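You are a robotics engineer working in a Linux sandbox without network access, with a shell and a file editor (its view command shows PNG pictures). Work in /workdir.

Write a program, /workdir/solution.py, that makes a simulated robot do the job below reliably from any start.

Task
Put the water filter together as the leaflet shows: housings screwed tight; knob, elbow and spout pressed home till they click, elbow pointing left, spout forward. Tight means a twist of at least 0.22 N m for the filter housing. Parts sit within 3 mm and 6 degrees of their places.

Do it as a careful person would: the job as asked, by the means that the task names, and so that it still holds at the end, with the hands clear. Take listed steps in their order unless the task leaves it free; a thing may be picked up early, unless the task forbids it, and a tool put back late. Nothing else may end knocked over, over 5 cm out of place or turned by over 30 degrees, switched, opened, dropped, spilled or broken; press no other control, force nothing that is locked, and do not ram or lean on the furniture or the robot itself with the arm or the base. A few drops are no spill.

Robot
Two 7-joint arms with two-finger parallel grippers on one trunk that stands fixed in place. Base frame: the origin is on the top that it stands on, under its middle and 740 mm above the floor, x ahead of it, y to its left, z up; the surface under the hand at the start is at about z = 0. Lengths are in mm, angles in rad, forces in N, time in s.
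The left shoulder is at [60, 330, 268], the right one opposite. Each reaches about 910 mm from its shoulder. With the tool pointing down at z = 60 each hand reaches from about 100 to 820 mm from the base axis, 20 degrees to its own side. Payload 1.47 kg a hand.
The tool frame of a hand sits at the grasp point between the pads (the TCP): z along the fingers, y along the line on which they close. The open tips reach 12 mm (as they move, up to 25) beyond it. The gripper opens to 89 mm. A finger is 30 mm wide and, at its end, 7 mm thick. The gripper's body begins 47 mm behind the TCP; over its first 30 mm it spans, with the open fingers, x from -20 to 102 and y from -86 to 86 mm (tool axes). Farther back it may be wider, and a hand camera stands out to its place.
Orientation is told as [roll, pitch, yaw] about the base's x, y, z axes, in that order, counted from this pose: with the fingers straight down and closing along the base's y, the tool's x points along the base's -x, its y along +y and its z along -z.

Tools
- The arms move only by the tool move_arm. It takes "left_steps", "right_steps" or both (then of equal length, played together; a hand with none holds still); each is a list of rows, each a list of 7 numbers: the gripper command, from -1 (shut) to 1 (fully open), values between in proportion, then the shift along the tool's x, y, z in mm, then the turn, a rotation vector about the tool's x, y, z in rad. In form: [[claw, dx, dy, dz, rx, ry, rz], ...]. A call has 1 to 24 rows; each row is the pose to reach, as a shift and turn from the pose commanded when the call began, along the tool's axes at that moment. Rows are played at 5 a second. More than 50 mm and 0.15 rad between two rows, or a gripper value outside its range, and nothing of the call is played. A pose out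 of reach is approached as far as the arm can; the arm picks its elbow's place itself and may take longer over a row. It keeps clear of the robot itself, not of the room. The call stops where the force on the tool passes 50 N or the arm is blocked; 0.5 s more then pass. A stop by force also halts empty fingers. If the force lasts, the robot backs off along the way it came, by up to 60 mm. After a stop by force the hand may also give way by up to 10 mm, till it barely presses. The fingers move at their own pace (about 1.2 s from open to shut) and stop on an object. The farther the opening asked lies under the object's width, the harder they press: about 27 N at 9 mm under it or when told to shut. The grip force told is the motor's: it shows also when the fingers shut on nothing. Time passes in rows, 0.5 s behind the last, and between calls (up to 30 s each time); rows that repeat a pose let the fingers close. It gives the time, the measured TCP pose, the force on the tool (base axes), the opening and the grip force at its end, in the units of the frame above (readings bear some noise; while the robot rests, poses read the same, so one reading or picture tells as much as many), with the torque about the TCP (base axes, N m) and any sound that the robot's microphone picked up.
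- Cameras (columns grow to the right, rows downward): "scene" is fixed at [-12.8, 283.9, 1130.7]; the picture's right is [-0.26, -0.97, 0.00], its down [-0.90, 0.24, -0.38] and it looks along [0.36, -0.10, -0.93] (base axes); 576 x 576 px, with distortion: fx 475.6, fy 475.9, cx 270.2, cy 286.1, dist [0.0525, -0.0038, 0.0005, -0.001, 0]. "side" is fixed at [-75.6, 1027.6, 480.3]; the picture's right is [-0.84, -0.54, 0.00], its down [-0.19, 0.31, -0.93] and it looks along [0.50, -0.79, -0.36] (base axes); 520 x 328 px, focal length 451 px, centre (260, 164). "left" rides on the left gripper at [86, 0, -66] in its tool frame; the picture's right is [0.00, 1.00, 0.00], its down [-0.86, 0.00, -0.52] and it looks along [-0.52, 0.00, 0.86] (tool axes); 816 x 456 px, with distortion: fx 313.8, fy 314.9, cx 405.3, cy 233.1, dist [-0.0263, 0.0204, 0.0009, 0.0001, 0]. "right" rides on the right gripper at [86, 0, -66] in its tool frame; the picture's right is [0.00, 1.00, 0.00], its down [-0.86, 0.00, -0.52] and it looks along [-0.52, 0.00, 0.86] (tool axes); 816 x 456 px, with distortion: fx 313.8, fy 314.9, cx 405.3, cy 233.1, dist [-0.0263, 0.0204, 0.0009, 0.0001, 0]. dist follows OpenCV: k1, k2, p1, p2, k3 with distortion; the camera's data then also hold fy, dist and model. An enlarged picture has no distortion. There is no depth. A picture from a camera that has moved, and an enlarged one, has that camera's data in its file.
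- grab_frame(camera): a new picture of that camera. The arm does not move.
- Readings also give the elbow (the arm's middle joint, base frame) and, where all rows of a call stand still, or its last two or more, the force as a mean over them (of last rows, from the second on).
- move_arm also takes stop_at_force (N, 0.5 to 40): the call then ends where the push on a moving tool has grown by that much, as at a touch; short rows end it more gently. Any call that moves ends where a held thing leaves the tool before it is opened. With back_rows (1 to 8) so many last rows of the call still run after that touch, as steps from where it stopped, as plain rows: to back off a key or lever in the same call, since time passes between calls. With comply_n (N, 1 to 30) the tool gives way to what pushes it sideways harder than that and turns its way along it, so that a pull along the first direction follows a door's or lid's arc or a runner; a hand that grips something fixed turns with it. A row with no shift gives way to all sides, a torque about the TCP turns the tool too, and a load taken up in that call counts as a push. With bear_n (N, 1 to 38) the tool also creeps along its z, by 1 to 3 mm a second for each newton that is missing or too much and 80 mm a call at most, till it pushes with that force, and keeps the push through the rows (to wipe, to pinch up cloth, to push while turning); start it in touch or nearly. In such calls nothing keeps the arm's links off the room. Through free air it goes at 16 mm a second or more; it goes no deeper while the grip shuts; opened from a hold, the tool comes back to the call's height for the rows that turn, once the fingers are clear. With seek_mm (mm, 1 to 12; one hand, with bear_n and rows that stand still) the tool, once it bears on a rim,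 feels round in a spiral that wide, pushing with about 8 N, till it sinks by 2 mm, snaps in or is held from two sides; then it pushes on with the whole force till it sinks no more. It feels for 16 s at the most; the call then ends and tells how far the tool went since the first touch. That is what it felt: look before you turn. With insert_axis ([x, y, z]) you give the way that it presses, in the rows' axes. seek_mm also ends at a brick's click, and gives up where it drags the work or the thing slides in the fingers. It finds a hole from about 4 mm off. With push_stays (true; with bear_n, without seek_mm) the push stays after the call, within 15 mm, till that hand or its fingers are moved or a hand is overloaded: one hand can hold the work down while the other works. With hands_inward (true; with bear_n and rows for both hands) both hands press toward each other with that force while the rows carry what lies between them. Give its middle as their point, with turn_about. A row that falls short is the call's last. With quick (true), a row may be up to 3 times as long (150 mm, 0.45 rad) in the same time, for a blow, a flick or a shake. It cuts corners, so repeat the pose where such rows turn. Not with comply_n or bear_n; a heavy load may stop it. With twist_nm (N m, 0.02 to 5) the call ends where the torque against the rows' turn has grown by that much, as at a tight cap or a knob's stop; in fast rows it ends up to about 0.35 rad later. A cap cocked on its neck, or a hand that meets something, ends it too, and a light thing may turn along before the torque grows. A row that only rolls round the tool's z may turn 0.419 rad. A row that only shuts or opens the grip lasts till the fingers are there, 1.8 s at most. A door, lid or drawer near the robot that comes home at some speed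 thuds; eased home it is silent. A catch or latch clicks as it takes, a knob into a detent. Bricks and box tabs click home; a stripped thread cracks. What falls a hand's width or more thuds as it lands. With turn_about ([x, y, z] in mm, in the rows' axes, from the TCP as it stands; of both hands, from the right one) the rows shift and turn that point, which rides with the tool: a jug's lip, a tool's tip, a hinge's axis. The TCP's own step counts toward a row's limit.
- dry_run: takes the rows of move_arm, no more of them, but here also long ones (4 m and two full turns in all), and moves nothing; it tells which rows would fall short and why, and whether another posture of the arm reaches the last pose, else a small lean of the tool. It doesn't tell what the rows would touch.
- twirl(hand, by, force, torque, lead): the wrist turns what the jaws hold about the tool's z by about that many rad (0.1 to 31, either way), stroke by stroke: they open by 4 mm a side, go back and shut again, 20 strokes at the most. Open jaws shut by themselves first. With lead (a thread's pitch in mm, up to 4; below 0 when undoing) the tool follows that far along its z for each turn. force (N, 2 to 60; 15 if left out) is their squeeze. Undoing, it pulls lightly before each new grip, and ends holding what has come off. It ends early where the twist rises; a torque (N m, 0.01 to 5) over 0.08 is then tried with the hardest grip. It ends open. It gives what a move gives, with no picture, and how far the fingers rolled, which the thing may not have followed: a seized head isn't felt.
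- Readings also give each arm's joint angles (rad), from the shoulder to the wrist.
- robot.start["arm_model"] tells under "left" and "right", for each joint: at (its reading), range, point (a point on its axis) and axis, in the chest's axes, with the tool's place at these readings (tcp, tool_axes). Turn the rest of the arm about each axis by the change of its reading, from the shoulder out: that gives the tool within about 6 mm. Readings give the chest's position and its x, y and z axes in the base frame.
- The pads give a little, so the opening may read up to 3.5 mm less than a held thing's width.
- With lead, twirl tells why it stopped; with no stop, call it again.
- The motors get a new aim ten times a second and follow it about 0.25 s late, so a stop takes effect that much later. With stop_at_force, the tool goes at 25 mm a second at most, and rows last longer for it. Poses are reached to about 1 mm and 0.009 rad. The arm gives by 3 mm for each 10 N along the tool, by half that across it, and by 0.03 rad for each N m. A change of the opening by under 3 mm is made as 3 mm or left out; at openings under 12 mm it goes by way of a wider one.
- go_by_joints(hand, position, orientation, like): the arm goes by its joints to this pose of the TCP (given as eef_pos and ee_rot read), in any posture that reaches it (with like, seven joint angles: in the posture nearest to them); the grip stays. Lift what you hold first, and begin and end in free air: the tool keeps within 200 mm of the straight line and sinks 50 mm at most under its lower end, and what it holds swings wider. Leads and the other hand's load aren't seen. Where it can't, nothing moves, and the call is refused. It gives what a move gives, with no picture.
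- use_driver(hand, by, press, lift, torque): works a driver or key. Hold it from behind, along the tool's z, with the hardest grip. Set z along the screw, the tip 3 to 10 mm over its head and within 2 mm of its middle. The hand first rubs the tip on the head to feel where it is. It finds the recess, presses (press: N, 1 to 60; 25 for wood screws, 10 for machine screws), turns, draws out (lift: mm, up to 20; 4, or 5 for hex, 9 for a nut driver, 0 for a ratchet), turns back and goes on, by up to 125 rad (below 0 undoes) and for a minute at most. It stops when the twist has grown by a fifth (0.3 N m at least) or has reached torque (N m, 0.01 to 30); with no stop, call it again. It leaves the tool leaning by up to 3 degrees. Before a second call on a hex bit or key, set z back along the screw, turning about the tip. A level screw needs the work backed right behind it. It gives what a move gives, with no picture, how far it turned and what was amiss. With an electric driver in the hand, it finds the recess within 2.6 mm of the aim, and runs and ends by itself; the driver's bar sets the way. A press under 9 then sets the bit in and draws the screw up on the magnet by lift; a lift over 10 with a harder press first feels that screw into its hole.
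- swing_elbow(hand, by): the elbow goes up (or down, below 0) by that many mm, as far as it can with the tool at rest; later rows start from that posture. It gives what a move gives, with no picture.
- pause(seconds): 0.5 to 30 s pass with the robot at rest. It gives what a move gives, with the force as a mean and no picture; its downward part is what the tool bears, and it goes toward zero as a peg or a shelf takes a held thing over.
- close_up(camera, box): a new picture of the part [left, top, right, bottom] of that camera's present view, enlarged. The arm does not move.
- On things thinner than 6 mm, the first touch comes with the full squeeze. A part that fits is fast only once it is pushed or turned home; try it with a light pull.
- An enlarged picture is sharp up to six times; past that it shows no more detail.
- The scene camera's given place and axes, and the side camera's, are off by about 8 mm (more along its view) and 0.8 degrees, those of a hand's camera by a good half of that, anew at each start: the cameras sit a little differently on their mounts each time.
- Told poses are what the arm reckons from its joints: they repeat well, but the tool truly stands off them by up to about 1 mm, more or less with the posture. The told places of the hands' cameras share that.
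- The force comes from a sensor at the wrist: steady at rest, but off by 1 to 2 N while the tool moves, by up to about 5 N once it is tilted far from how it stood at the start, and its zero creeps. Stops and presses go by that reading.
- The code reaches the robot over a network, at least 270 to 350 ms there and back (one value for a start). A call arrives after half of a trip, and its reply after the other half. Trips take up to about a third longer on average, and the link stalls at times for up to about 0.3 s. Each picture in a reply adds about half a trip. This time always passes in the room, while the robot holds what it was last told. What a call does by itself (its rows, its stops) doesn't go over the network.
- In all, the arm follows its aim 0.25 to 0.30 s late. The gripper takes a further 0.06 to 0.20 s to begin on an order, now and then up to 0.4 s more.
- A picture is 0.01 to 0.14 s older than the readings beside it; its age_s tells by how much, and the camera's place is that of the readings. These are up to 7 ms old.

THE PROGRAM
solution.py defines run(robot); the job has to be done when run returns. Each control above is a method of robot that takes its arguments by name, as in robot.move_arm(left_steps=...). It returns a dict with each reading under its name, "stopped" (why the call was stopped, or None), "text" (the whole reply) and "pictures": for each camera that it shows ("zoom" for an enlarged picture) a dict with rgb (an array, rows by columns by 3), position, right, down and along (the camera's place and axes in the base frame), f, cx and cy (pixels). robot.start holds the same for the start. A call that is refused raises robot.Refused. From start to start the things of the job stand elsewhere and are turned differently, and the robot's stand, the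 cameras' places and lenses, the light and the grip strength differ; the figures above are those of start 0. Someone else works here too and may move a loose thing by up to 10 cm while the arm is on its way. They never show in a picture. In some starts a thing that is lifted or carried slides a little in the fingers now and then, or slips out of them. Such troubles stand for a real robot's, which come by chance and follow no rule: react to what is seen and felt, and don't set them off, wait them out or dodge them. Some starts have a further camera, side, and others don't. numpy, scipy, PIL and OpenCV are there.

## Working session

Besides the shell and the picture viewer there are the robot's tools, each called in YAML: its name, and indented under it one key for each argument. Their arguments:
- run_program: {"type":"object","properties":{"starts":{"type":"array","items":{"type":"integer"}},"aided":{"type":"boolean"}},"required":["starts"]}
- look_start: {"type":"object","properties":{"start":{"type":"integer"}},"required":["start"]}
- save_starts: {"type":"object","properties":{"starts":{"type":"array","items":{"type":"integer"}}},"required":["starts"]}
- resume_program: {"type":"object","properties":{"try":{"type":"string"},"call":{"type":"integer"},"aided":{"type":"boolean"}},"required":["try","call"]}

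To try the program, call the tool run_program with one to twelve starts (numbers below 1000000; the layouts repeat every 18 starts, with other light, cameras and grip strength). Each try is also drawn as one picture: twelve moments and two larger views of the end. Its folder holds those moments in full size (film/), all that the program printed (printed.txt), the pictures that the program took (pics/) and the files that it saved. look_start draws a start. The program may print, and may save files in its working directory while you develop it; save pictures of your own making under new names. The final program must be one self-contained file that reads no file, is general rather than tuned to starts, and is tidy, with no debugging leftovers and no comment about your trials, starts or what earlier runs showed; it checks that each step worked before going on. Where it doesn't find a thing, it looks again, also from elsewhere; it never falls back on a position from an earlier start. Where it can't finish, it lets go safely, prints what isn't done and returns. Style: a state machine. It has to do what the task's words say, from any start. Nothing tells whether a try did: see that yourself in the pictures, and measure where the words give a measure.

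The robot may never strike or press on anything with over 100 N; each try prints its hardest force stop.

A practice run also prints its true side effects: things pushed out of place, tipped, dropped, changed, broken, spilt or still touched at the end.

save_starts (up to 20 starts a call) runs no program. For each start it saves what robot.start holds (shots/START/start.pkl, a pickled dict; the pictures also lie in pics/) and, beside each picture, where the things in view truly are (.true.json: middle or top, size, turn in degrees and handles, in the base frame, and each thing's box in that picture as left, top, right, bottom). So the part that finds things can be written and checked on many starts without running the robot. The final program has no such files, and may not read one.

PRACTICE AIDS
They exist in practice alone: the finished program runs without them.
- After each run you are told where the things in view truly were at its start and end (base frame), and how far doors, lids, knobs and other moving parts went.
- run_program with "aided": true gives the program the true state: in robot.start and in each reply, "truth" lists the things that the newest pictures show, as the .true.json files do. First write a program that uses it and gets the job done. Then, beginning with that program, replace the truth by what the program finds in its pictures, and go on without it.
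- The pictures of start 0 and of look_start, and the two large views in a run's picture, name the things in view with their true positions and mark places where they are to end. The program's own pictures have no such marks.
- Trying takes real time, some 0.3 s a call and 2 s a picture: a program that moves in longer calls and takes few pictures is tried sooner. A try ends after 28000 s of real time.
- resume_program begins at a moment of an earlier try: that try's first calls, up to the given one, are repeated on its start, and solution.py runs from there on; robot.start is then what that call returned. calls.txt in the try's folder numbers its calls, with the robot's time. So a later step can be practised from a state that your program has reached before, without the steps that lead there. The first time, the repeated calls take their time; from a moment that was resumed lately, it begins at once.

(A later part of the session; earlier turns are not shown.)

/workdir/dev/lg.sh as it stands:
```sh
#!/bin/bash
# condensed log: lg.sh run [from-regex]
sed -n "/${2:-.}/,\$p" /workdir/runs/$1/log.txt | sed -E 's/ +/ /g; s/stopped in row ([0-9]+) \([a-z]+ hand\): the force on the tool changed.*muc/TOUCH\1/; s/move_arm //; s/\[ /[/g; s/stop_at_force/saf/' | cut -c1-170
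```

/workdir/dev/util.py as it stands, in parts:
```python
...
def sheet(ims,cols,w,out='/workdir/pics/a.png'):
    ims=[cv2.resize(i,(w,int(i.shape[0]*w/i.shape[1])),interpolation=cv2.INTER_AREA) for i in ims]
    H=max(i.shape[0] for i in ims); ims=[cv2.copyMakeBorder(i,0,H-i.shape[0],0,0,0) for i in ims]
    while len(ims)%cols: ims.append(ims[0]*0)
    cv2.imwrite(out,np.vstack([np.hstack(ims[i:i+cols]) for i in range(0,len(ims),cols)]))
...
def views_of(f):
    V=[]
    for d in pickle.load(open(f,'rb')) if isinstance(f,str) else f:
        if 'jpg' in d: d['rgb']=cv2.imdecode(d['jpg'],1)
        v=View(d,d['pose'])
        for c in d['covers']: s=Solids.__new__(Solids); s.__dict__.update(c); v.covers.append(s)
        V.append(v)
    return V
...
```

```bash
cd /workdir/dev; cat p3_view.py; cat t60.py; cat util.py
```

```text
# --------------------------------------------------------------------------------------
# Pictures, and fitting a shape's pose to them
# --------------------------------------------------------------------------------------

# Colour: (how much of it a pixel has, the step in that measure that makes a clear edge)
COLOURS = {
    "blue": (lambda r, g, b: (b - r) / (r + g + b), 0.10),
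    "red": (lambda r, g, b: (r - g) / (r + g + b), 0.12),
    "yellow": (lambda r, g, b: (np.minimum(r, g) - b) / (r + g + b), 0.09),
    "green": (lambda r, g, b: (g - np.maximum(r, b)) / (r + g + b), 0.06),
    "dark": (lambda r, g, b: -np.log(g), 0.25),
    "plain": (lambda r, g, b: -(np.abs(g - r) + np.abs(g - b)) / (r + g + b), 0.05),
    "any": (lambda r, g, b: np.log(np.dstack([r, g, b])), 0.10),
}


class View:
    """One picture with its camera's pose and the solids that cover parts of it."""

    STEPS = 400     # in a clear edge

    def __init__(self, picture, pose, covers=()):
        self.rgb = picture["rgb"]
        self.place(pose)
        self.focal = np.array([picture["f"], picture.get("fy", picture["f"])])
        self.centre = np.array([picture["cx"], picture["cy"]])
        self.lens = np.array(picture.get("dist", np.zeros(5)), float)
        self.size = np.array(self.rgb.shape[1::-1])
        self.covers = list(covers)
        self._channels = {}

    def place(self, pose):
        self.pose, self.eye = pose, pose[:3, 3]

    def behind(self, solids):
        """The same view, with what these solids hide left out."""
        view = copy.copy(self)
        view.covers = [*self.covers, Solids(solids)]
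        return view

    def channel(self, colour):
        """How much of the colour each pixel has, in small whole steps."""
        if colour not in self._channels:
            measure, clear_edge = COLOURS[colour]
            smooth = cv2.GaussianBlur(self.rgb.astype(np.float32), (0, 0), 0.9) + 10
            self._channels[colour] = (measure(*cv2.split(smooth)) * (self.STEPS / clear_edge)).astype(np.int16)
        return self._channels[colour]

    def project(self, points):
        local = (points - self.eye) @ self.pose[:3, :3]
        depth = np.maximum(local[..., 2], 1e-3)
        x, y = np.clip(local[..., 0] / depth, -3, 3), np.clip(local[..., 1] / depth, -3, 3)
        k1, k2, p1, p2, _ = self.lens
        r2 = x * x + y * y
        gain = 1 + r2 * (k1 + r2 * k2)
        bent = np.stack([x * gain + 2 * p1 * x * y + p2 * (r2 + 2 * x * x),
                         y * gain + 2 * p2 * x * y + p1 * (r2 + 2 * y * y)], -1)
        return bent * self.focal + self.centre

    def shows(self, points, border=3):
        pixels = self.project(points)
        shown = np.all((pixels > border) & (pixels < self.size - 1 - border), -1)
        shown &= (points - self.eye) @ self.pose[:3, 2] > 20
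        for cover in self.covers:
            shown[shown] = ~cover.hides(self.eye, points[shown])
        return shown

    def sample(self, colour, pixels):
        """How much of the colour there is at the pixels, in units of a clear edge."""
        pixels = pixels.astype(np.float32)
        return cv2.remap(self.channel(colour), pixels[..., 0], pixels[..., 1], cv2.INTER_LINEAR,
                         borderMode=cv2.BORDER_REPLICATE) / np.float32(self.STEPS)

    def contrast(self, colour, inside, outside):
        step = self.sample(colour, inside) - self.sample(colour, outside)
        return np.abs(step).max(-1) if colour == "any" else step


class Edges:
    """The edge points of one colour that a view should show of a shape at a pose."""

    def __init__(self, view, colour, points, tangent, outward, pivot, axes):
        self.view, self.colour = view, colour
        self.pixels = view.project(points)
        along = unit(view.project(points + 0.1 * tangent) - self.pixels)
        normal = np.c_[along[:, 1], -along[:, 0]]
        across = unit(np.cross(tangent, view.eye - points))
        across *= np.sign(np.sum(across * outward, 1, keepdims=True))
        scale = np.sum(normal * (view.project(points + 0.1 * across) - self.pixels), 1) / 0.1
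        self.along, self.normal = along, normal * np.sign(scale)[:, None]
        self.scale = np.abs(scale) + 1e-6
        moves = [np.broadcast_to(axis, points.shape) for axis in axes.T]
        moves += [np.cross(axis, points - pivot) for axis in axes.T]
        self.flow = np.stack([view.project(points + 1e-3 * move) - self.pixels
                              for move in moves], -1) / 1e-3

    def votes(self, steps, slack):
        """For each trial step of the pose, how many points lie on their edge within slack mm."""
        pixels = self.pixels + np.einsum("pij,sj->spi", self.flow, steps)
        gap = self.normal * np.maximum(slack * self.scale, 1.3)[:, None]
        return np.clip(self.view.contrast(self.colour, pixels - gap, pixels + gap), 0, 1).sum(1)

    def nearest(self, reach):
        """Each point's way in pixels to the best edge within reach mm, and that edge's contrast."""
        span = np.maximum(reach * self.scale, 2.0)[:, None]
        grid = np.linspace(-1, 1, 25)
        pixels = self.pixels[:, None] + self.normal[:, None] * (span * grid)[..., None]
        gap = (self.normal * np.maximum(span / 10, 1.2))[:, None]
        contrast = sum(self.view.contrast(self.colour, pixels + aside - gap, pixels + aside + gap)
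                       for aside in self.along[:, None] * np.array([-1.5, 0, 1.5])[:, None, None, None]) / 3
        before, here, after = contrast[:, :-2], contrast[:, 1:-1], contrast[:, 2:]
        merit = np.sqrt(np.clip(here, 0, 4)) * (1 - 0.6 * grid[1:-1] ** 2)
        merit[(here < before) | (here < after)] = 0
        rows, best = np.arange(len(here)), merit.argmax(1)
        before, here, after = before[rows, best], here[rows, best], after[rows, best]
        between = np.clip((after - before) / (2 * (2 * here - before - after) + 1e-9), -0.5, 0.5)
        offset = (grid[best + 1] + between * (grid[1] - grid[0])) * span[:, 0]
        return offset, np.where(merit[rows, best] > 0, here, 0)


def edges_of(shape, pose, views, axes):
    found = []
    for view in views:
        eye, by_colour = apply(inverse(pose), view.eye), {}
        for colour, feature in shape:
            by_colour.setdefault(colour, []).append(feature(eye))
        for colour, pieces in by_colour.items():
            points, tangent, outward = (np.concatenate(column) @ pose[:3, :3].T
                                        for column in zip(*pieces))
            points += pose[:3, 3]
            shown = view.shows(points) & (np.abs(np.sum(tangent * unit(view.eye - points), 1)) < 0.975)
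            if shown.any():
                found.append(Edges(view, colour, points[shown], tangent[shown], outward[shown],
                                   pose[:3, 3], axes))
    return found


@dataclass
class Fit:
    pose: np.ndarray
    support: float = 0.0        # the share of the expected edge points that were found
    count: int = 0              # how many were found
    expected: int = 0

    @property
    def merit(self):
        """The support, discounted where little of the shape was in view."""
        return self.support * self.count / (self.count + 15)


def likeness(shape, pose, views, slack):
    """A quick measure, from 0 to 1, of how well the views show a shape within slack mm of a pose."""
    edges = edges_of(shape, pose, views, np.eye(3))
    return sum(e.votes(np.zeros((1, 6)), slack)[0] for e in edges) / (15 + sum(len(e.pixels) for e in edges))


TRIAL_STEPS = np.r_[np.zeros((1, 6)), 2 * qmc.Sobol(6, seed=1).random(1024) - 1]


def fit(shape, start, spread, views, axes=np.eye(3), grain=0.3, is_thin=False):
    """Fit a pose that may lie off start by spread (three shifts, three turns, along axes).

    grain is how closely, in mm, the views can be expected to agree with the shape. The search goes from coarse
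    to fine, unless the shape is made of thin lines.
    """
    spread, total = np.maximum(spread, 1e-5), np.zeros(6)

    def pose():
        axes_now = Rotation.from_rotvec(axes @ total[3:]).as_matrix() @ start[:3, :3]
        return frame(start[:3, 3] + axes @ total[:3], axes_now)

    span = spread.astype(float)
    for _ in range(4):
        edges = edges_of(shape, pose(), views, axes)
        if not edges:
            return Fit(start)
        sweep = np.concatenate([np.abs(np.einsum("pi,pij->pj", e.normal, e.flow)) / e.scale[:, None]
                                for e in edges]).mean(0) * span
        slack = grain if is_thin else max(0.25 * np.linalg.norm(sweep), grain)
        steps = TRIAL_STEPS * span
        votes = sum(e.votes(steps, slack) for e in edges)
        total += steps[np.argmax(votes * (1 - 0.03 * np.sum(((total + steps) / spread) ** 2, 1)))]
        span *= 0.45
        if slack <= 1.5 * grain:
            break

    for reach in np.maximum(np.array([2.5, 1.6, 1.0, 0.0, 0.0]) * slack, 3 * grain):
        edges = edges_of(shape, pose(), views, axes)
        if not edges:
            return Fit(start)
        offset, contrast = (np.concatenate(column) for column in zip(*(e.nearest(reach) for e in edges)))
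        slope = np.concatenate([np.einsum("pi,pij->pj", e.normal, e.flow) for e in edges])
        noise = np.maximum(np.concatenate([e.scale for e in edges]) * reach / 3, 0.7)
        step = np.zeros(6)
        for _ in range(4):
            miss = (offset - slope @ step) / noise
            weight = np.clip(2 * contrast - 0.5, 0, 1) / (noise * (1 + miss ** 2)) ** 2
            stiffness = slope.T @ (weight[:, None] * slope) / 4 + np.diag(4 / spread ** 2)
            step = np.linalg.solve(stiffness, slope.T @ (weight * offset) / 4 - 4 * total / spread ** 2)
        total += step
    found = (np.abs(miss) < 1.5) & (contrast > 0.5)
    return Fit(pose(), found.mean(), int(found.sum()), len(found))


def standing_out(shape, found, views, grain):
    """How much more of a fitted shape the views show than of its like a little beside it.

    That is next to nothing where a speckled surface or a long edge only mimics the shape.
    """
    def support(pose):
        hits = []
        for edges in edges_of(shape, pose, views, np.eye(3)):
            offset, contrast = edges.nearest(3 * grain)
            hits += [*(np.abs(offset) < 1.5 * np.maximum(edges.scale * grain, 0.7)) & (contrast > 0.5)]
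        return sum(hits) / (len(hits) + 1)

    return found.support - max(support(frame(9 * turn(Z, angle)[:3, 0]) @ found.pose) for angle in all_round(12))


class Plan:
    """The table as seen from above, pieced together from several views."""

    CELL = 3.0

    def __init__(self, views, low, high):
        self.views, self.layers, self.sights = views, {}, {}
        ticks = [np.arange(start, end, 3 * self.CELL) for start, end in zip(low, high)]
        self.coarse = np.stack(np.meshgrid(*ticks, indexing="ij"), -1)
        self.grid = self.refined(self.coarse)

    @staticmethod
    def refined(values):
        return cv2.resize(values.astype(np.float32), None, fx=3, fy=3)

    def sight(self, view, height):
        """The coarse cells' pixels in a view, and the weight that the view has for them."""
        if (view, height) not in self.sights:
            points = np.dstack([self.coarse, np.full(self.coarse.shape[:2], height)])
            weight = view.shows(points.reshape(-1, 3)).reshape(points.shape[:2]) * unit(view.eye - points)[..., 2] ** 4
            self.sights[view, height] = view.project(points), weight
        return self.sights[view, height]

    def layer(self, colour, height):
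        """How much of the colour there is at this height, in units of a clear edge; nan where unseen."""
        if (colour, height) not in self.layers:
            total = weights = 0
            for view in self.views:
                pixels, weight = map(self.refined, self.sight(view, height))
                total += np.atleast_3d(view.sample(colour, pixels))[..., 0] * weight
                weights += weight
            self.layers[colour, height] = total / np.where(weights > 0.01, weights, np.nan)
        return self.layers[colour, height]

    def extent(self, colour):
        """The corners of the box round the wide stretches that have this colour."""
        amount = self.layer(colour, 0)
        mask = cv2.medianBlur((amount > 0.6 * np.nanpercentile(amount, 90)).astype(np.uint8), 5)
        rows, columns = (np.flatnonzero(mask.sum(axis) * self.CELL > 100) for axis in (1, 0))
        return self.grid[rows[0], columns[0]], self.grid[rows[-1], columns[-1]]

    def matches(self, shape, rest, yaws):
        """Poses, each the rest turned by a yaw and shifted, where the shape's outline shows; the best first."""
        outline = []
        for colour, feature in shape:
            outline += [((colour, 10 * round(point[2] / 10)), point[:2], unit(way[:2]))
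                        for point, tangent, way in zip(*placed(rest, feature)(5000 * Z + 1))
                        if np.hypot(*way[:2]) > 0.5 and abs(tangent[2]) < 0.9]
        outline = outline[::1 + len(outline) // 110]
        margin = int(max(np.hypot(*point) for _, point, _ in outline) / self.CELL) + 3
        layers = {key: np.pad(self.layer(*key), margin, mode="edge") for key in {key for key, _, _ in outline}}
        rows, columns = self.grid.shape[:2]
        best, best_yaw = np.zeros((2, rows, columns), np.float32)
        for yaw in yaws:
            score = np.zeros_like(best)
            for key, point, (x, y) in outline:
                cross = (point + 3.5 * np.array([(-x, -y), (x, y), (-y, x), (y, -x)])) @ turn(Z, yaw)[:2, :2].T
                inside, outside, before, after = (layers[key][i:i + rows, j:j + columns]
                                                  for i, j in margin + np.rint(cross / self.CELL).astype(int))
                step = np.abs(inside - outside) if key[0] == "any" else inside - outside
                score += np.minimum(np.fmax(step - np.abs(before - after), 0), 1)
            best_yaw[score > best] = yaw
            best = np.maximum(best, score)
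        peaks = np.argwhere((best == cv2.dilate(best, np.ones((9, 9)))) & (best > 0))
        for i, j in peaks[np.argsort(-best[tuple(peaks.T)])]:
            yield frame((*self.grid[i, j], 0)) @ turn(Z, best_yaw[i, j]) @ rest
ims=[]
for spec in sys.argv[1:]:
    s,n,p=spec.split(':'); p=np.array(eval(p),float)
    V=views_of(f'/workdir/runs/036_start{s}/survey{n}.pkl')
    V=[v for v in V if View.shows(View(dict(rgb=v.rgb,f=v.focal[0],cx=v.centre[0],cy=v.centre[1]),v.pose),p[None],30)[0]]
    V.sort(key=lambda v:np.linalg.norm(v.eye-p))
    for v in (V+V+V)[:3]:
        c=v.project(p[None])[0]; r=v.focal[0]*110/np.linalg.norm(v.eye-p)
        M=np.array([[200/r,0,200-c[0]*200/r],[0,200/r,150-c[1]*200/r]])
        im=cv2.warpAffine(v.rgb[:,:,::-1].copy(),M,(400,300),flags=cv2.INTER_CUBIC); cv2.putText(im,spec[:6],(3,15),0,.5,(0,255,255)); ims.append(im)
sheet(ims,6,320)
import pickle,glob,json,sys,os,time
np.set_printoptions(precision=2,suppress=True,linewidth=170)
CA_=Rotation.from_matrix(np.array([[0,1,0],[-.8562,0,-.5167],[-.5167,0,.8562]]).T).as_matrix()
def mount_(m): return frame([86.5,0,-66.8],CA_)@frame(m[:3],Rotation.from_rotvec(m[3:]).as_matrix())
MR=np.array([-0.71,-0.6,-6.1,-5.8e-3,-.85e-3,2.44e-3]); ML=np.array([-4.4,3.7,3.0,4.6e-3,-6e-3,-.7e-3])
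def oldview(f,m):
    d=pickle.load(open(f,'rb')); v=View(d['pic'],frame(*d['pose'])@mount_(m)); v.d=d; return v
def overlay(v,items,scale=1):
    im=np.ascontiguousarray(cv2.resize(v.rgb,None,fx=scale,fy=scale)[:,:,::-1])
    for shape,pose in items:
        for e in edges_of(shape,pose,[v],np.eye(3)):
            off,con=e.nearest(1.)
            for p,o,c,s in zip(e.pixels,off,con,e.scale):
                cv2.circle(im,tuple(int(x) for x in ((p+.5)*scale-.5)*16),16,(0,255,0) if c>.5 and abs(o)<max(1.1,.5*s) else (0,0,255),-1,cv2.LINE_AA,4)
    return im
def sheet(ims,cols,w,out='/workdir/pics/a.png'):
    ims=[cv2.resize(i,(w,int(i.shape[0]*w/i.shape[1])),interpolation=cv2.INTER_AREA) for i in ims]
    H=max(i.shape[0] for i in ims); ims=[cv2.copyMakeBorder(i,0,H-i.shape[0],0,0,0) for i in ims]
    while len(ims)%cols: ims.append(ims[0]*0)
    cv2.imwrite(out,np.vstack([np.hstack(ims[i:i+cols]) for i in range(0,len(ims),cols)]))
RUNS={int(f.split('start')[1].split('/')[0]):f for f in sorted(glob.glob('/workdir/runs/01[56]_start*/survey.pkl'))}
def truth(s):
    th={}
    for f in sorted(glob.glob(f'/workdir/shots/{s%18}/pics/*.true.json')):
        for t in json.load(open(f))['things']:
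            if 'size' in t: th[(t['name'],tuple(t['centre']))]=t
    return list(th.values())
def mview(d,pose):
    v=View(dict(d),pose); v.d=d; return v
def residuals(shape,pose,views,reach=1.,names=None):
    for i,(c,f) in enumerate(shape):
        E=edges_of([(c,f)],pose,views,np.eye(3))
        if not E: print(i,c,'none'); continue
        o,k=(np.concatenate(x) for x in zip(*[(lambda r:(r[0]/e.scale,r[1]))(e.nearest(reach)) for e in E]))
        g=k>.5
        print(i,c,len(o),'found %.2f'%g.mean(),'off %.2f +- %.2f'%(np.median(o[g]),1.48*np.median(abs(o[g]-np.median(o[g])))) if g.any() else '')
def survey(s):
    M=pickle.load(open('/workdir/dev/mounts.pkl','rb')); V=[]
    for d in pickle.load(open(RUNS[s],'rb')):
        if d['zoom']: continue
        v=mview(d,d['pose']@M[s,d['hand']]); v.covers=[Solids(moved(d['pose'],finger_solids(d['opening'])))]; V.append(v)
    return V
def view9(f,h='right'):
    M=pickle.load(open('/workdir/dev/mounts.pkl','rb')); d=pickle.load(open(f,'rb')); v=View(d['pic'],frame(*d['pose'])@M[9,h]); v.d=d; v.tool=frame(*d['pose'])
    v.covers=[Solids(moved(v.tool,finger_solids(d.get('opening') or 89)))]; return v
def pp(r): return '%s rot %s sup %.2f n %d'%(r.pose[:3,3],np.degrees(Rotation.from_matrix(r.pose[:3,:3]).as_euler('xyz')),r.support,r.count)
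def tune(make,par,jobs,steps=(1.,.5,.25),sig=.2):
    def score(p,refit=True):
        sh=make(*p); s=0
        for j in jobs:
            r=fit(sh,j[1],j[2],[j[0]],grain=.35)
            E=edges_of(sh,r.pose,[j[0]],np.eye(3)); o,k=(np.concatenate(x) for x in zip(*[(lambda r:(r[0]/e.scale,r[1]))(e.nearest(1.)) for e in E]))
            s+=np.mean(np.clip(k,0,1)*np.exp(-(o/sig)**2))
        return s/len(jobs)
    par=list(par); best=score(par)
    for st in steps:
        for i in range(len(par)):
            for sg in (1,-1):
                while True:
                    q=list(par); q[i]+=sg*st; s=score(q)
                    if s>best+1e-3: best,par=s,q
                    else: break
    print(par,best); return par
class Fake: Refused=KeyError
def ck(run,name):
    import io,zlib
    src=open('/workdir/dev/dbg.py').read(); exec(src[src.index('def _names'):src.index('import types')],globals())
    u=_U(io.BytesIO(zlib.decompress(open(glob.glob(f'/workdir/runs/{run}/ck/{name}*')[0],'rb').read()))); u.robot=Fake()
    return u.load()[0]
def views_of(f):
    V=[]
    for d in pickle.load(open(f,'rb')) if isinstance(f,str) else f:
        if 'jpg' in d: d['rgb']=cv2.imdecode(d['jpg'],1)
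        v=View(d,d['pose'])
        for c in d['covers']: s=Solids.__new__(Solids); s.__dict__.update(c); v.covers.append(s)
        V.append(v)
    return V
def fitdata(run,n):
    d=pickle.load(open(f'/workdir/runs/{run}/ck/f{n:03d}.pk','rb')); d['views']=views_of(d['views']); return d
from scipy.optimize import least_squares
def fits(run):
    st=None;out=[]
    for l in open(f'/workdir/runs/{run}/log.txt'):
        if l.startswith('['): w=l.split(); st=(w[3],w[4],w[5] if len(w)>5 else '',int(w[0][1:]))
        m=re.match(r'\s+fit (\d+) (\w+) m(\S+)',l)
        if m: out.append((int(m[1]),m[2],float(m[3]),*st))
    return out
def tune2(make,par,jobs,steps=(1.,.5,.25),sig=.35,names=None):
    def one(sh,j):
        E=edges_of(sh,j[1],j[0],np.eye(3))
        if not E: return 0
        o,k=(np.concatenate(x) for x in zip(*[(lambda r:(r[0]/e.scale,r[1]))(e.nearest(1.)) for e in E]))
        return np.mean(np.clip(k,0,1)*np.exp(-(o/sig)**2))
    def refit(sh):
        for j in jobs: j[1]=fit(sh,j[3],j[2],j[0],grain=.35).pose
    def score(p): sh=make(*p); return np.mean([one(sh,j) for j in jobs])
    par=list(par); jobs=[[*j,j[1]] for j in jobs]
    for st in steps:
        refit(make(*par)); best=score(par); print(np.round(par,2),'%.3f'%best)
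        for i in range(len(par)):
            for sg in (1,-1):
                while True:
                    q=list(par); q[i]+=sg*st; s=score(q)
                    if s>best+5e-4: best,par=s,q
                    else: break
    refit(make(*par)); print(np.round(par,2),'%.3f'%score(par)); sh=make(*par)
    R=[fit(sh,j[1],(4,4,5,.03,.03,.0),j[0]) for j in jobs]
    print(' merit',[round(r.merit,2) for r in R]); print(' dz',[round(r.pose[2,3]-j[3][2,3],1) for r,j in zip(R,jobs)])
    return par
def jobs_for(word,z_of,runs=('023_start0','023_start5'),states=('APPROACH','VERIFY')):
    J=[]
    for run in runs:
        F=fits(run)
        for i,f in enumerate(F):
            if f[5]==word and f[3] in states and f[1]=='find_again' and f[2]>.25 and (i+1==len(F) or F[i+1][6]!=f[6]):
                d=fitdata(run,f[0]); P=d['pose'].copy(); z=z_of(P)
                if z is None: continue
                if P[2,2]>.9: P=raised(levelled(P),z)
                else:
                    mid=apply(P,(0,0,52)); P=frame((*mid[:2],z))@turn(Z,np.arctan2(P[1,2],P[0,2]))@turn(Y,np.pi/2)@frame((0,0,-52))
                J.append([d['views'],P,(8,8,.6,.004,.004,.03*(P[2,2]<.9))])
    return J
```

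```bash
cd /workdir/dev; cat p6_things.py; cat p2_outline.py
```

```text
# --------------------------------------------------------------------------------------
# The things of the job. A part's frame has z up as it sits on the base, and x the way it points.
# --------------------------------------------------------------------------------------


@dataclass(eq=False)
class Kind:
    name: str
    edges: list
    solids: list
    rests: list = field(default_factory=lambda: [frame()])      # how it can lie on a level floor
    leans: list = field(default_factory=list)       # how else it may end up when it falls
    yaws: np.ndarray = field(default_factory=lambda: all_round(36))     # the turns under which it is looked for
    marks: tuple = ()       # what is to be in view when it takes a part
    tint: tuple = ()        # a colour, and the least of it that the thing has all over
    is_round: bool = False
    hides_itself: bool = False

    def shape(self):
        return self_hidden(self.edges, self.solids) if self.hides_itself else self.edges

    def skin(self):
        return skin(self.solids, 8)

    def middle(self):
        return (self.skin.min(0) + self.skin.max(0)) / 2

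    def tinted_share(self, pose, views):
        """The share of the thing's core that shows its tint in the views."""
        if not self.tint:
            return 1.0
        cores = [apply(pose @ solid.pose, spaced(-0.7 * solid.half * Z, 0.7 * solid.half * Z)) for solid in self.solids]
        colour, least = self.tint
        points = np.concatenate(cores)
        hits = [hit for view in views
                for hit in (view.sample(colour, view.project(points)[None])[0] > least)[view.shows(points)]]
        return (sum(hits) + 1) / (len(hits) + 1)


@dataclass(eq=False)
class Thing:
    kind: Kind
    pose: np.ndarray
    is_sure: bool = True        # whether it is well known where and how it lies

    @property
    def solids(self):
        return moved(self.pose, self.kind.solids)

    @property
    def skin(self):
        return apply(self.pose, self.kind.skin)

    @property
    def middle(self):
        return apply(self.pose, self.kind.middle)


def on_side(radius, length):
    return frame((-length / 2, 0, radius)) @ turn(Y, np.pi / 2)


def on_head(length):
    return frame(length * Z) @ turn(Y, np.pi)


def cartridge(name, colour):
    if colour == "dark":
        shape = drum(colour, 18.75, 0.5, 85.5)
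    else:
        shape = drum(colour, 18.9, 0.5, 10, faces=(-1,)) + drum(colour, 18.9, 76, 85.7, faces=(1,))
        shape += [("any", flanks(18.75, 12, 74))]
    shape += [("dark", circle(86 * Z, 6.3)), ("dark", circle(0 * Z, 6.3, -1))]
    return Kind(name, shape, [post(19, 0, 86)], [frame(), on_side(19, 86)], is_round=True)


def flat_rests(radius, middle):
    return [frame(radius * Z) @ turn(X, side * np.pi / 2) @ frame(-np.array(middle)) for side in (1, -1)]


PORTS = {"sediment": (-85, 14), "carbon": (0, 14), "mineral": (85, 14)}
PORT_COLOURS = {"sediment": "yellow", "carbon": "dark", "mineral": "green"}
INLET, OUTLET, STEM = (-147, 14), (147, 14), (42.5, -47)

KNOB = Kind("knob",
            [*itertools.product(("blue", "any"), (ridges([(12.6, 0), (12.5, 15.5), (9.2, 18)]), flanks(12.55, 1, 14.5))),
             ("any", circle(0 * Z, 3.7, -1))],
            [post(12.5, 0, 18)], [frame(), on_side(12.5, 18), on_head(18)], tint=("blue", 0.8), is_round=True)
SEAL = Kind("seal", [("red", rims(29, 0.25, 2.75)), ("red", rims(23.5, 0, 3.75, side=-1))],
            [post(29, 0, 5)], [frame(4 * Z)], [frame(27.5 * Z) @ turn(Y, 1.25)], is_round=True)
CARTRIDGES = {name: cartridge(f"{name} cartridge", colour) for name, colour in PORT_COLOURS.items()}
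HOUSING = Kind("housing",
               drum("blue", 28.2, 0.7, 17.5, faces=(-1,)) + drum("blue", 28.2, 98, 102, faces=(1,))
               + [("any", flanks(27.8, 22, 95))],
               [post(28, 0, 105)], [frame(), on_side(28, 105), on_head(105)], is_round=True)


def cap_evidence(pose, views):
    """From 1, if a housing's cap is where this pose has it, to -1, if it is at the other end.

    At the cap the end face is blue and the wall just beside it clear; at the mouth it is the other way round.
    """
    outward, votes = round_about(10)[0], []
    for view, (end, facing) in itertools.product(views, ((105, 1), (0, -1))):
        for points, normals, sign in ((end * Z + 12 * outward, facing * Z, facing),
                                      ((end - 12 * facing) * Z + 28 * outward, outward, -facing)):
            points = apply(pose, points)
            seen = view.shows(points) & (np.sum(normals @ pose[:3, :3].T * unit(view.eye - points), 1) > 0.25)
            votes += [*sign * np.clip(view.sample("blue", view.project(points)[None])[0] - 1.1, -1, 1)[seen]]
    return sum(votes) / (len(votes) + 8)


PLUG = [("any", flanks(5, -12, -2))]
ELBOW = Kind("elbow",
             PLUG + [("any", flanks(9, 1, 10)), ("any", rims(9, 0, 27.25)), ("any", circle(30 * Z, 7)),
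                     ("any", tube(spaced((11, 0, 20), (21, 0, 20), 1.5), 8))]
             + moved_shape(frame(20 * Z) @ turn(Y, np.pi / 2), drum("blue", 7, 22.5, 26, faces=(1,))),
             [post(5, -14, 0), post(9, 0, 30), rod(8.5, (0, 0, 20), (26, 0, 20))],
             flat_rests(9, (0, 0, 15)), [on_head(30) @ turn(Y, -0.15)], tint=("plain", -2), hides_itself=True)

BEND = np.linspace(np.pi, 0, 25)
SPOUT_PIPE = np.r_[spaced(38 * Z, 111 * Z, 4), np.c_[30 + 30 * np.cos(BEND), 0 * BEND, 115 + 30 * np.sin(BEND)],
                   spaced((60, 0, 111), (60, 0, 102), 4)]
SPOUT_FOOT = [("any", flanks(8.95, 1, 29)), ("any", ridges([(8.95, 0), (8.95, 30), (5.5, 36)]))]
SPOUT = Kind("spout", PLUG + SPOUT_FOOT + [("any", tube(SPOUT_PIPE, 5))],
             [post(5, -14, 0), post(9, 0, 31), post(5, 31, 116), post(5, 100, 116, x=60)]
             + [rod(5, start, end) for start, end in zip(SPOUT_PIPE[19:43:6], SPOUT_PIPE[25:44:6])],
             flat_rests(8.5, (20, 0, 80)), [turn(Y, 0.8) @ frame(14 * Z)], tint=("plain", -2), hides_itself=True)
SPOUT_CLOSE_UP = self_hidden(
    SPOUT_FOOT + [edge for angle in (0, 0.1, 0.2) for edge in moved_shape(
        turn(Z, angle), [SPOUT_FOOT[1], ("any", circle(36 * Z, 5.5)), ("any", circle(36 * Z, 4.95))])], SPOUT.solids)

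SOCKET = [("any", rims(11, 32, 47.6)), ("any", circle(47.6 * Z, 5.15))]
PLATE = block((-165, -63, 0), (165, 63, 32), is_floor=True)
BASE = Kind(
    "base",
    [("plain", side) for side in oblong(31 * Z, 164.2, 62.2, 6, step=8, seen_from=-1)]
    + [(PORT_COLOURS[name], side) for name, (x, _) in PORTS.items()
       for side in oblong(np.array([x, -25.3, 32]), 24.6, 5.2, 2, step=2)]
    + [edge for port in PORTS.values() for edge in moved_shape(
        frame((*port, 0)), [("any", circle(46 * Z, 21.1)), ("any", flanks(6, 48, 59))])]
    + [edge for socket in (INLET, OUTLET) for edge in moved_shape(frame((*socket, 0)), SOCKET)]
    + moved_shape(frame((*STEM, 0)), [("any", rims(8, 32, 35))]),
    [PLATE, post(8, 32, 46, *STEM), post(11, 32, 48, *INLET), post(11, 32, 48, *OUTLET)]
    + [replace(post(22.5, 32, 46, *port), is_floor=True) for port in PORTS.values()]
    + [post(6, 46, 62, *port) for port in PORTS.values()],
    yaws=all_round(120), marks=tuple(itertools.product(np.linspace(-160, 160, 9), (-60, -25, 60), [33])),
    hides_itself=True)

TRAY = Kind(
    "tray",
    [("plain", side) for side in oblong(0 * Z, 159, 119, 25, step=8, seen_from=1)
     + oblong(12 * Z, 160, 120, 25, step=8, seen_from=-1)],
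    [block((-160, -120, 0), (160, 120, 4), is_floor=True)]
    + [block(np.multiply(low, (sign, sign, 1)), np.multiply(high, (sign, sign, 1))) for sign in (1, -1)
       for low, high in (((156, -120, 0), (160, 120, 12)), ((-160, 116, 0), (160, 120, 12)))],
    yaws=all_round(60) / 2)
HOLDER = Kind("holder", drum("any", 12, -16, 0, faces=(1,)) + [("any", circle(0 * Z, 5.5))], [post(12, -16, 0)])
HOLDERS = {ELBOW: frame((0, -42, 20)) @ turn(Z, -np.pi / 2), SPOUT: frame((100, -44, 20)) @ turn(Z, -np.pi / 2)}

LEAFLET = Kind(
    "leaflet",
    [("plain", line(-200 * Y, 200 * Y, -X, step=10))]
    + [("plain", line((5, side * 210, 10), (46, side * 210, 90), side * Y, step=6)) for side in (1, -1)],
    [*moved(turn(Y, -1.1), [block((0, -212, -60), (300, 212, 3))]), block((60, -212, 0), (160, 212, 110))],
    yaws=np.linspace(-0.5, 0.5, 21))
WALL = Kind("wall", [], [block((-5, -2000, -100), (500, 2000, 1500))])
FLOOR = Kind("floor", [], [])
SPOT = Kind("spot", [], [post(4, -4, 0)], is_round=True)

# --------------------------------------------------------------------------------------
# Outlines. A feature maps the eye's place to edge points, their tangents and the
# directions in which its colour ends; a shape is a list of (colour, feature).
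# --------------------------------------------------------------------------------------


def round_about(radius):
    angles = np.linspace(0, 2 * np.pi, int(np.clip(2 * radius, 20, 44)), endpoint=False)
    outward = np.c_[np.cos(angles), np.sin(angles), 0 * angles]
    return outward, np.cross(Z, outward)


def circle(centre, radius, facing=1):
    """A round edge on a face that looks up (facing 1) or down (facing -1)."""
    outward, tangent = round_about(radius)

    def feature(eye):
        count = len(outward) if (eye[2] - centre[2]) * facing > 0 else 0
        return centre + radius * outward[:count], tangent[:count], outward[:count]
    return feature


def rims(radius, low, high, side=1, faces=(-1, 1)):
    """The stretches of a cylinder's two rims that bound it (side 1) or its bore (side -1).

    faces names the ends that are bare: -1 the lower one, 1 the upper one.
    """
    outward, tangent = round_about(radius)

    def feature(eye):
        found = []
        for height, facing in ((low, -1), (high, 1)):
            points = radius * outward + height * Z
            wall_seen = side * np.sum(outward * (eye - points), 1) > 0
            bounds = wall_seen != (facing in faces and (eye[2] - height) * facing > 0)
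            found.append((points[bounds], tangent[bounds], side * outward[bounds] + facing * Z))
        return tuple(np.concatenate(column) for column in zip(*found))
    return feature


def ridges(profile):
    """The stretches of a convex turned body's ridges that bound it; the profile runs upward, as (radius, height)."""
    slopes = np.diff([(0, profile[0][1]), *profile, (0, profile[-1][1])], axis=0)
    outward, tangent = round_about(profile[0][0])
    normals = [rise * outward - spread * Z for spread, rise in unit(slopes)]

    def feature(eye):
        found = []
        for (radius, height), below, above in zip(profile, normals, normals[1:]):
            points = radius * outward + height * Z
            bounds = np.sum(below * (eye - points), 1) * np.sum(above * (eye - points), 1) < 0
            found.append((points[bounds], tangent[bounds], (below + above)[bounds]))
        return tuple(np.concatenate(column) for column in zip(*found))
    return feature


def tube(path, radius):
    """Both flanks of a round rod along the path."""
    path = np.asarray(path, float)
    tangent = unit(np.gradient(path, axis=0))

    def feature(eye):
        sight = eye - path
        sight -= tangent * np.sum(sight * tangent, 1, keepdims=True)
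        lean = np.minimum(radius / np.linalg.norm(sight, axis=1, keepdims=True), 1)
        across = np.cross(tangent, unit(sight)) * np.sqrt(1 - lean ** 2)
        outward = np.concatenate([lean * unit(sight) + across, lean * unit(sight) - across])
        return np.tile(path, (2, 1)) + radius * outward, np.tile(tangent, (2, 1)), outward
    return feature


def spaced(start, end, step=3.0):
    count = max(2, int(np.linalg.norm(np.subtract(end, start)) / step) + 1)
    return np.linspace(start, end, count)


def flanks(radius, low, high):
    return tube(spaced(low * Z, high * Z, max(2.0, (high - low) / 14)), radius)


def line(start, end, outward, step=3.0, seen_from=0):
    """A straight edge, if need be only as seen from outside (seen_from 1) or from inside (-1)."""
    points = spaced(start, end, step)
    tangent, outward = (np.tile(unit(np.array(v, float)), (len(points), 1))
                        for v in (points[1] - points[0], outward))

    def feature(eye):
        count = 0 if seen_from * (eye - points[0]) @ outward[0] < 0 else len(points)
        return points[:count], tangent[:count], outward[:count]
    return feature


def oblong(centre, half_x, half_y, corner, **manner):
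    """The four sides of a level rectangle, without its corners."""
    sides = []
    for outward, along, reach, length in ((X, Y, half_x, half_y), (Y, X, half_y, half_x)):
        for sign in (1, -1):
            middle, half = centre + sign * reach * outward, (length - corner) * along
            sides.append(line(middle - half, middle + half, sign * outward, **manner))
    return sides


def placed(pose, feature):
    back = inverse(pose)

    def moved(eye):
        points, tangent, outward = feature(apply(back, eye))
        return apply(pose, points), tangent @ pose[:3, :3].T, outward @ pose[:3, :3].T
    return moved


def drum(colour, radius, low, high, faces=(-1, 1)):
    return [(colour, rims(radius, low, high, faces=faces)), (colour, flanks(radius, low + 1, high - 1))]


def moved_shape(pose, shape):
    return [(colour, placed(pose, feature)) for colour, feature in shape]
```

```bash
cd /workdir/dev; cat k.sh; cat > t70.py <<'E'
V=views_of(f'/workdir/runs/{sys.argv[1]}/survey{sys.argv[2]}.pkl')
sheet([v.rgb[:,:,::-1] for v in V][:12],3,600)
E
./k.sh t70.py 037_start437 1; for s in 432 434 437 439 441 442 447 449; do echo $s; ./lg.sh 037_start$s | sed -n '/survey 1 /,/MAKE_ROOM/p' | grep -E "survey|found" | awk '{printf "%s ", $2}'; echo; done
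```

```text
#!/bin/bash
# run an offline test with all final pieces
export OMP_NUM_THREADS=1 OPENBLAS_NUM_THREADS=1; ulimit -v 2500000
cd /workdir/dev; t=$1; shift; cat $(LC_ALL=C ls p[0-9a-z]_*.py) util.py $t > /tmp/k_$$.py; timeout 500 python3 -u /tmp/k_$$.py "$@"; rm /tmp/k_$$.py
432
1 wall leaflet base tray seal seal seal housing housing housing sediment mineral knob carbon spout holder holder elbow 
434
1 wall base tray tray seal seal housing housing housing mineral knob carbon spout holder holder elbow 2 base seal housing housing housing sediment knob carbon spout elbow 
437
1 wall base tray tray housing housing housing sediment mineral knob carbon spout holder holder elbow 2 base housing housing housing sediment mineral knob carbon spout elbow 
439
1 wall leaflet base tray tray seal seal seal housing housing housing sediment mineral knob carbon spout holder holder elbow 
441
1 wall leaflet base tray tray seal seal seal housing housing housing sediment mineral knob carbon spout holder holder elbow 
442
1 wall leaflet base tray tray seal seal seal housing housing housing sediment mineral knob carbon spout holder holder elbow 
447
1 wall leaflet base tray tray seal seal seal housing housing housing sediment mineral knob carbon spout holder holder elbow 
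449
1 wall leaflet base tray tray seal seal seal housing housing housing sediment mineral knob carbon spout holder holder elbow 
```

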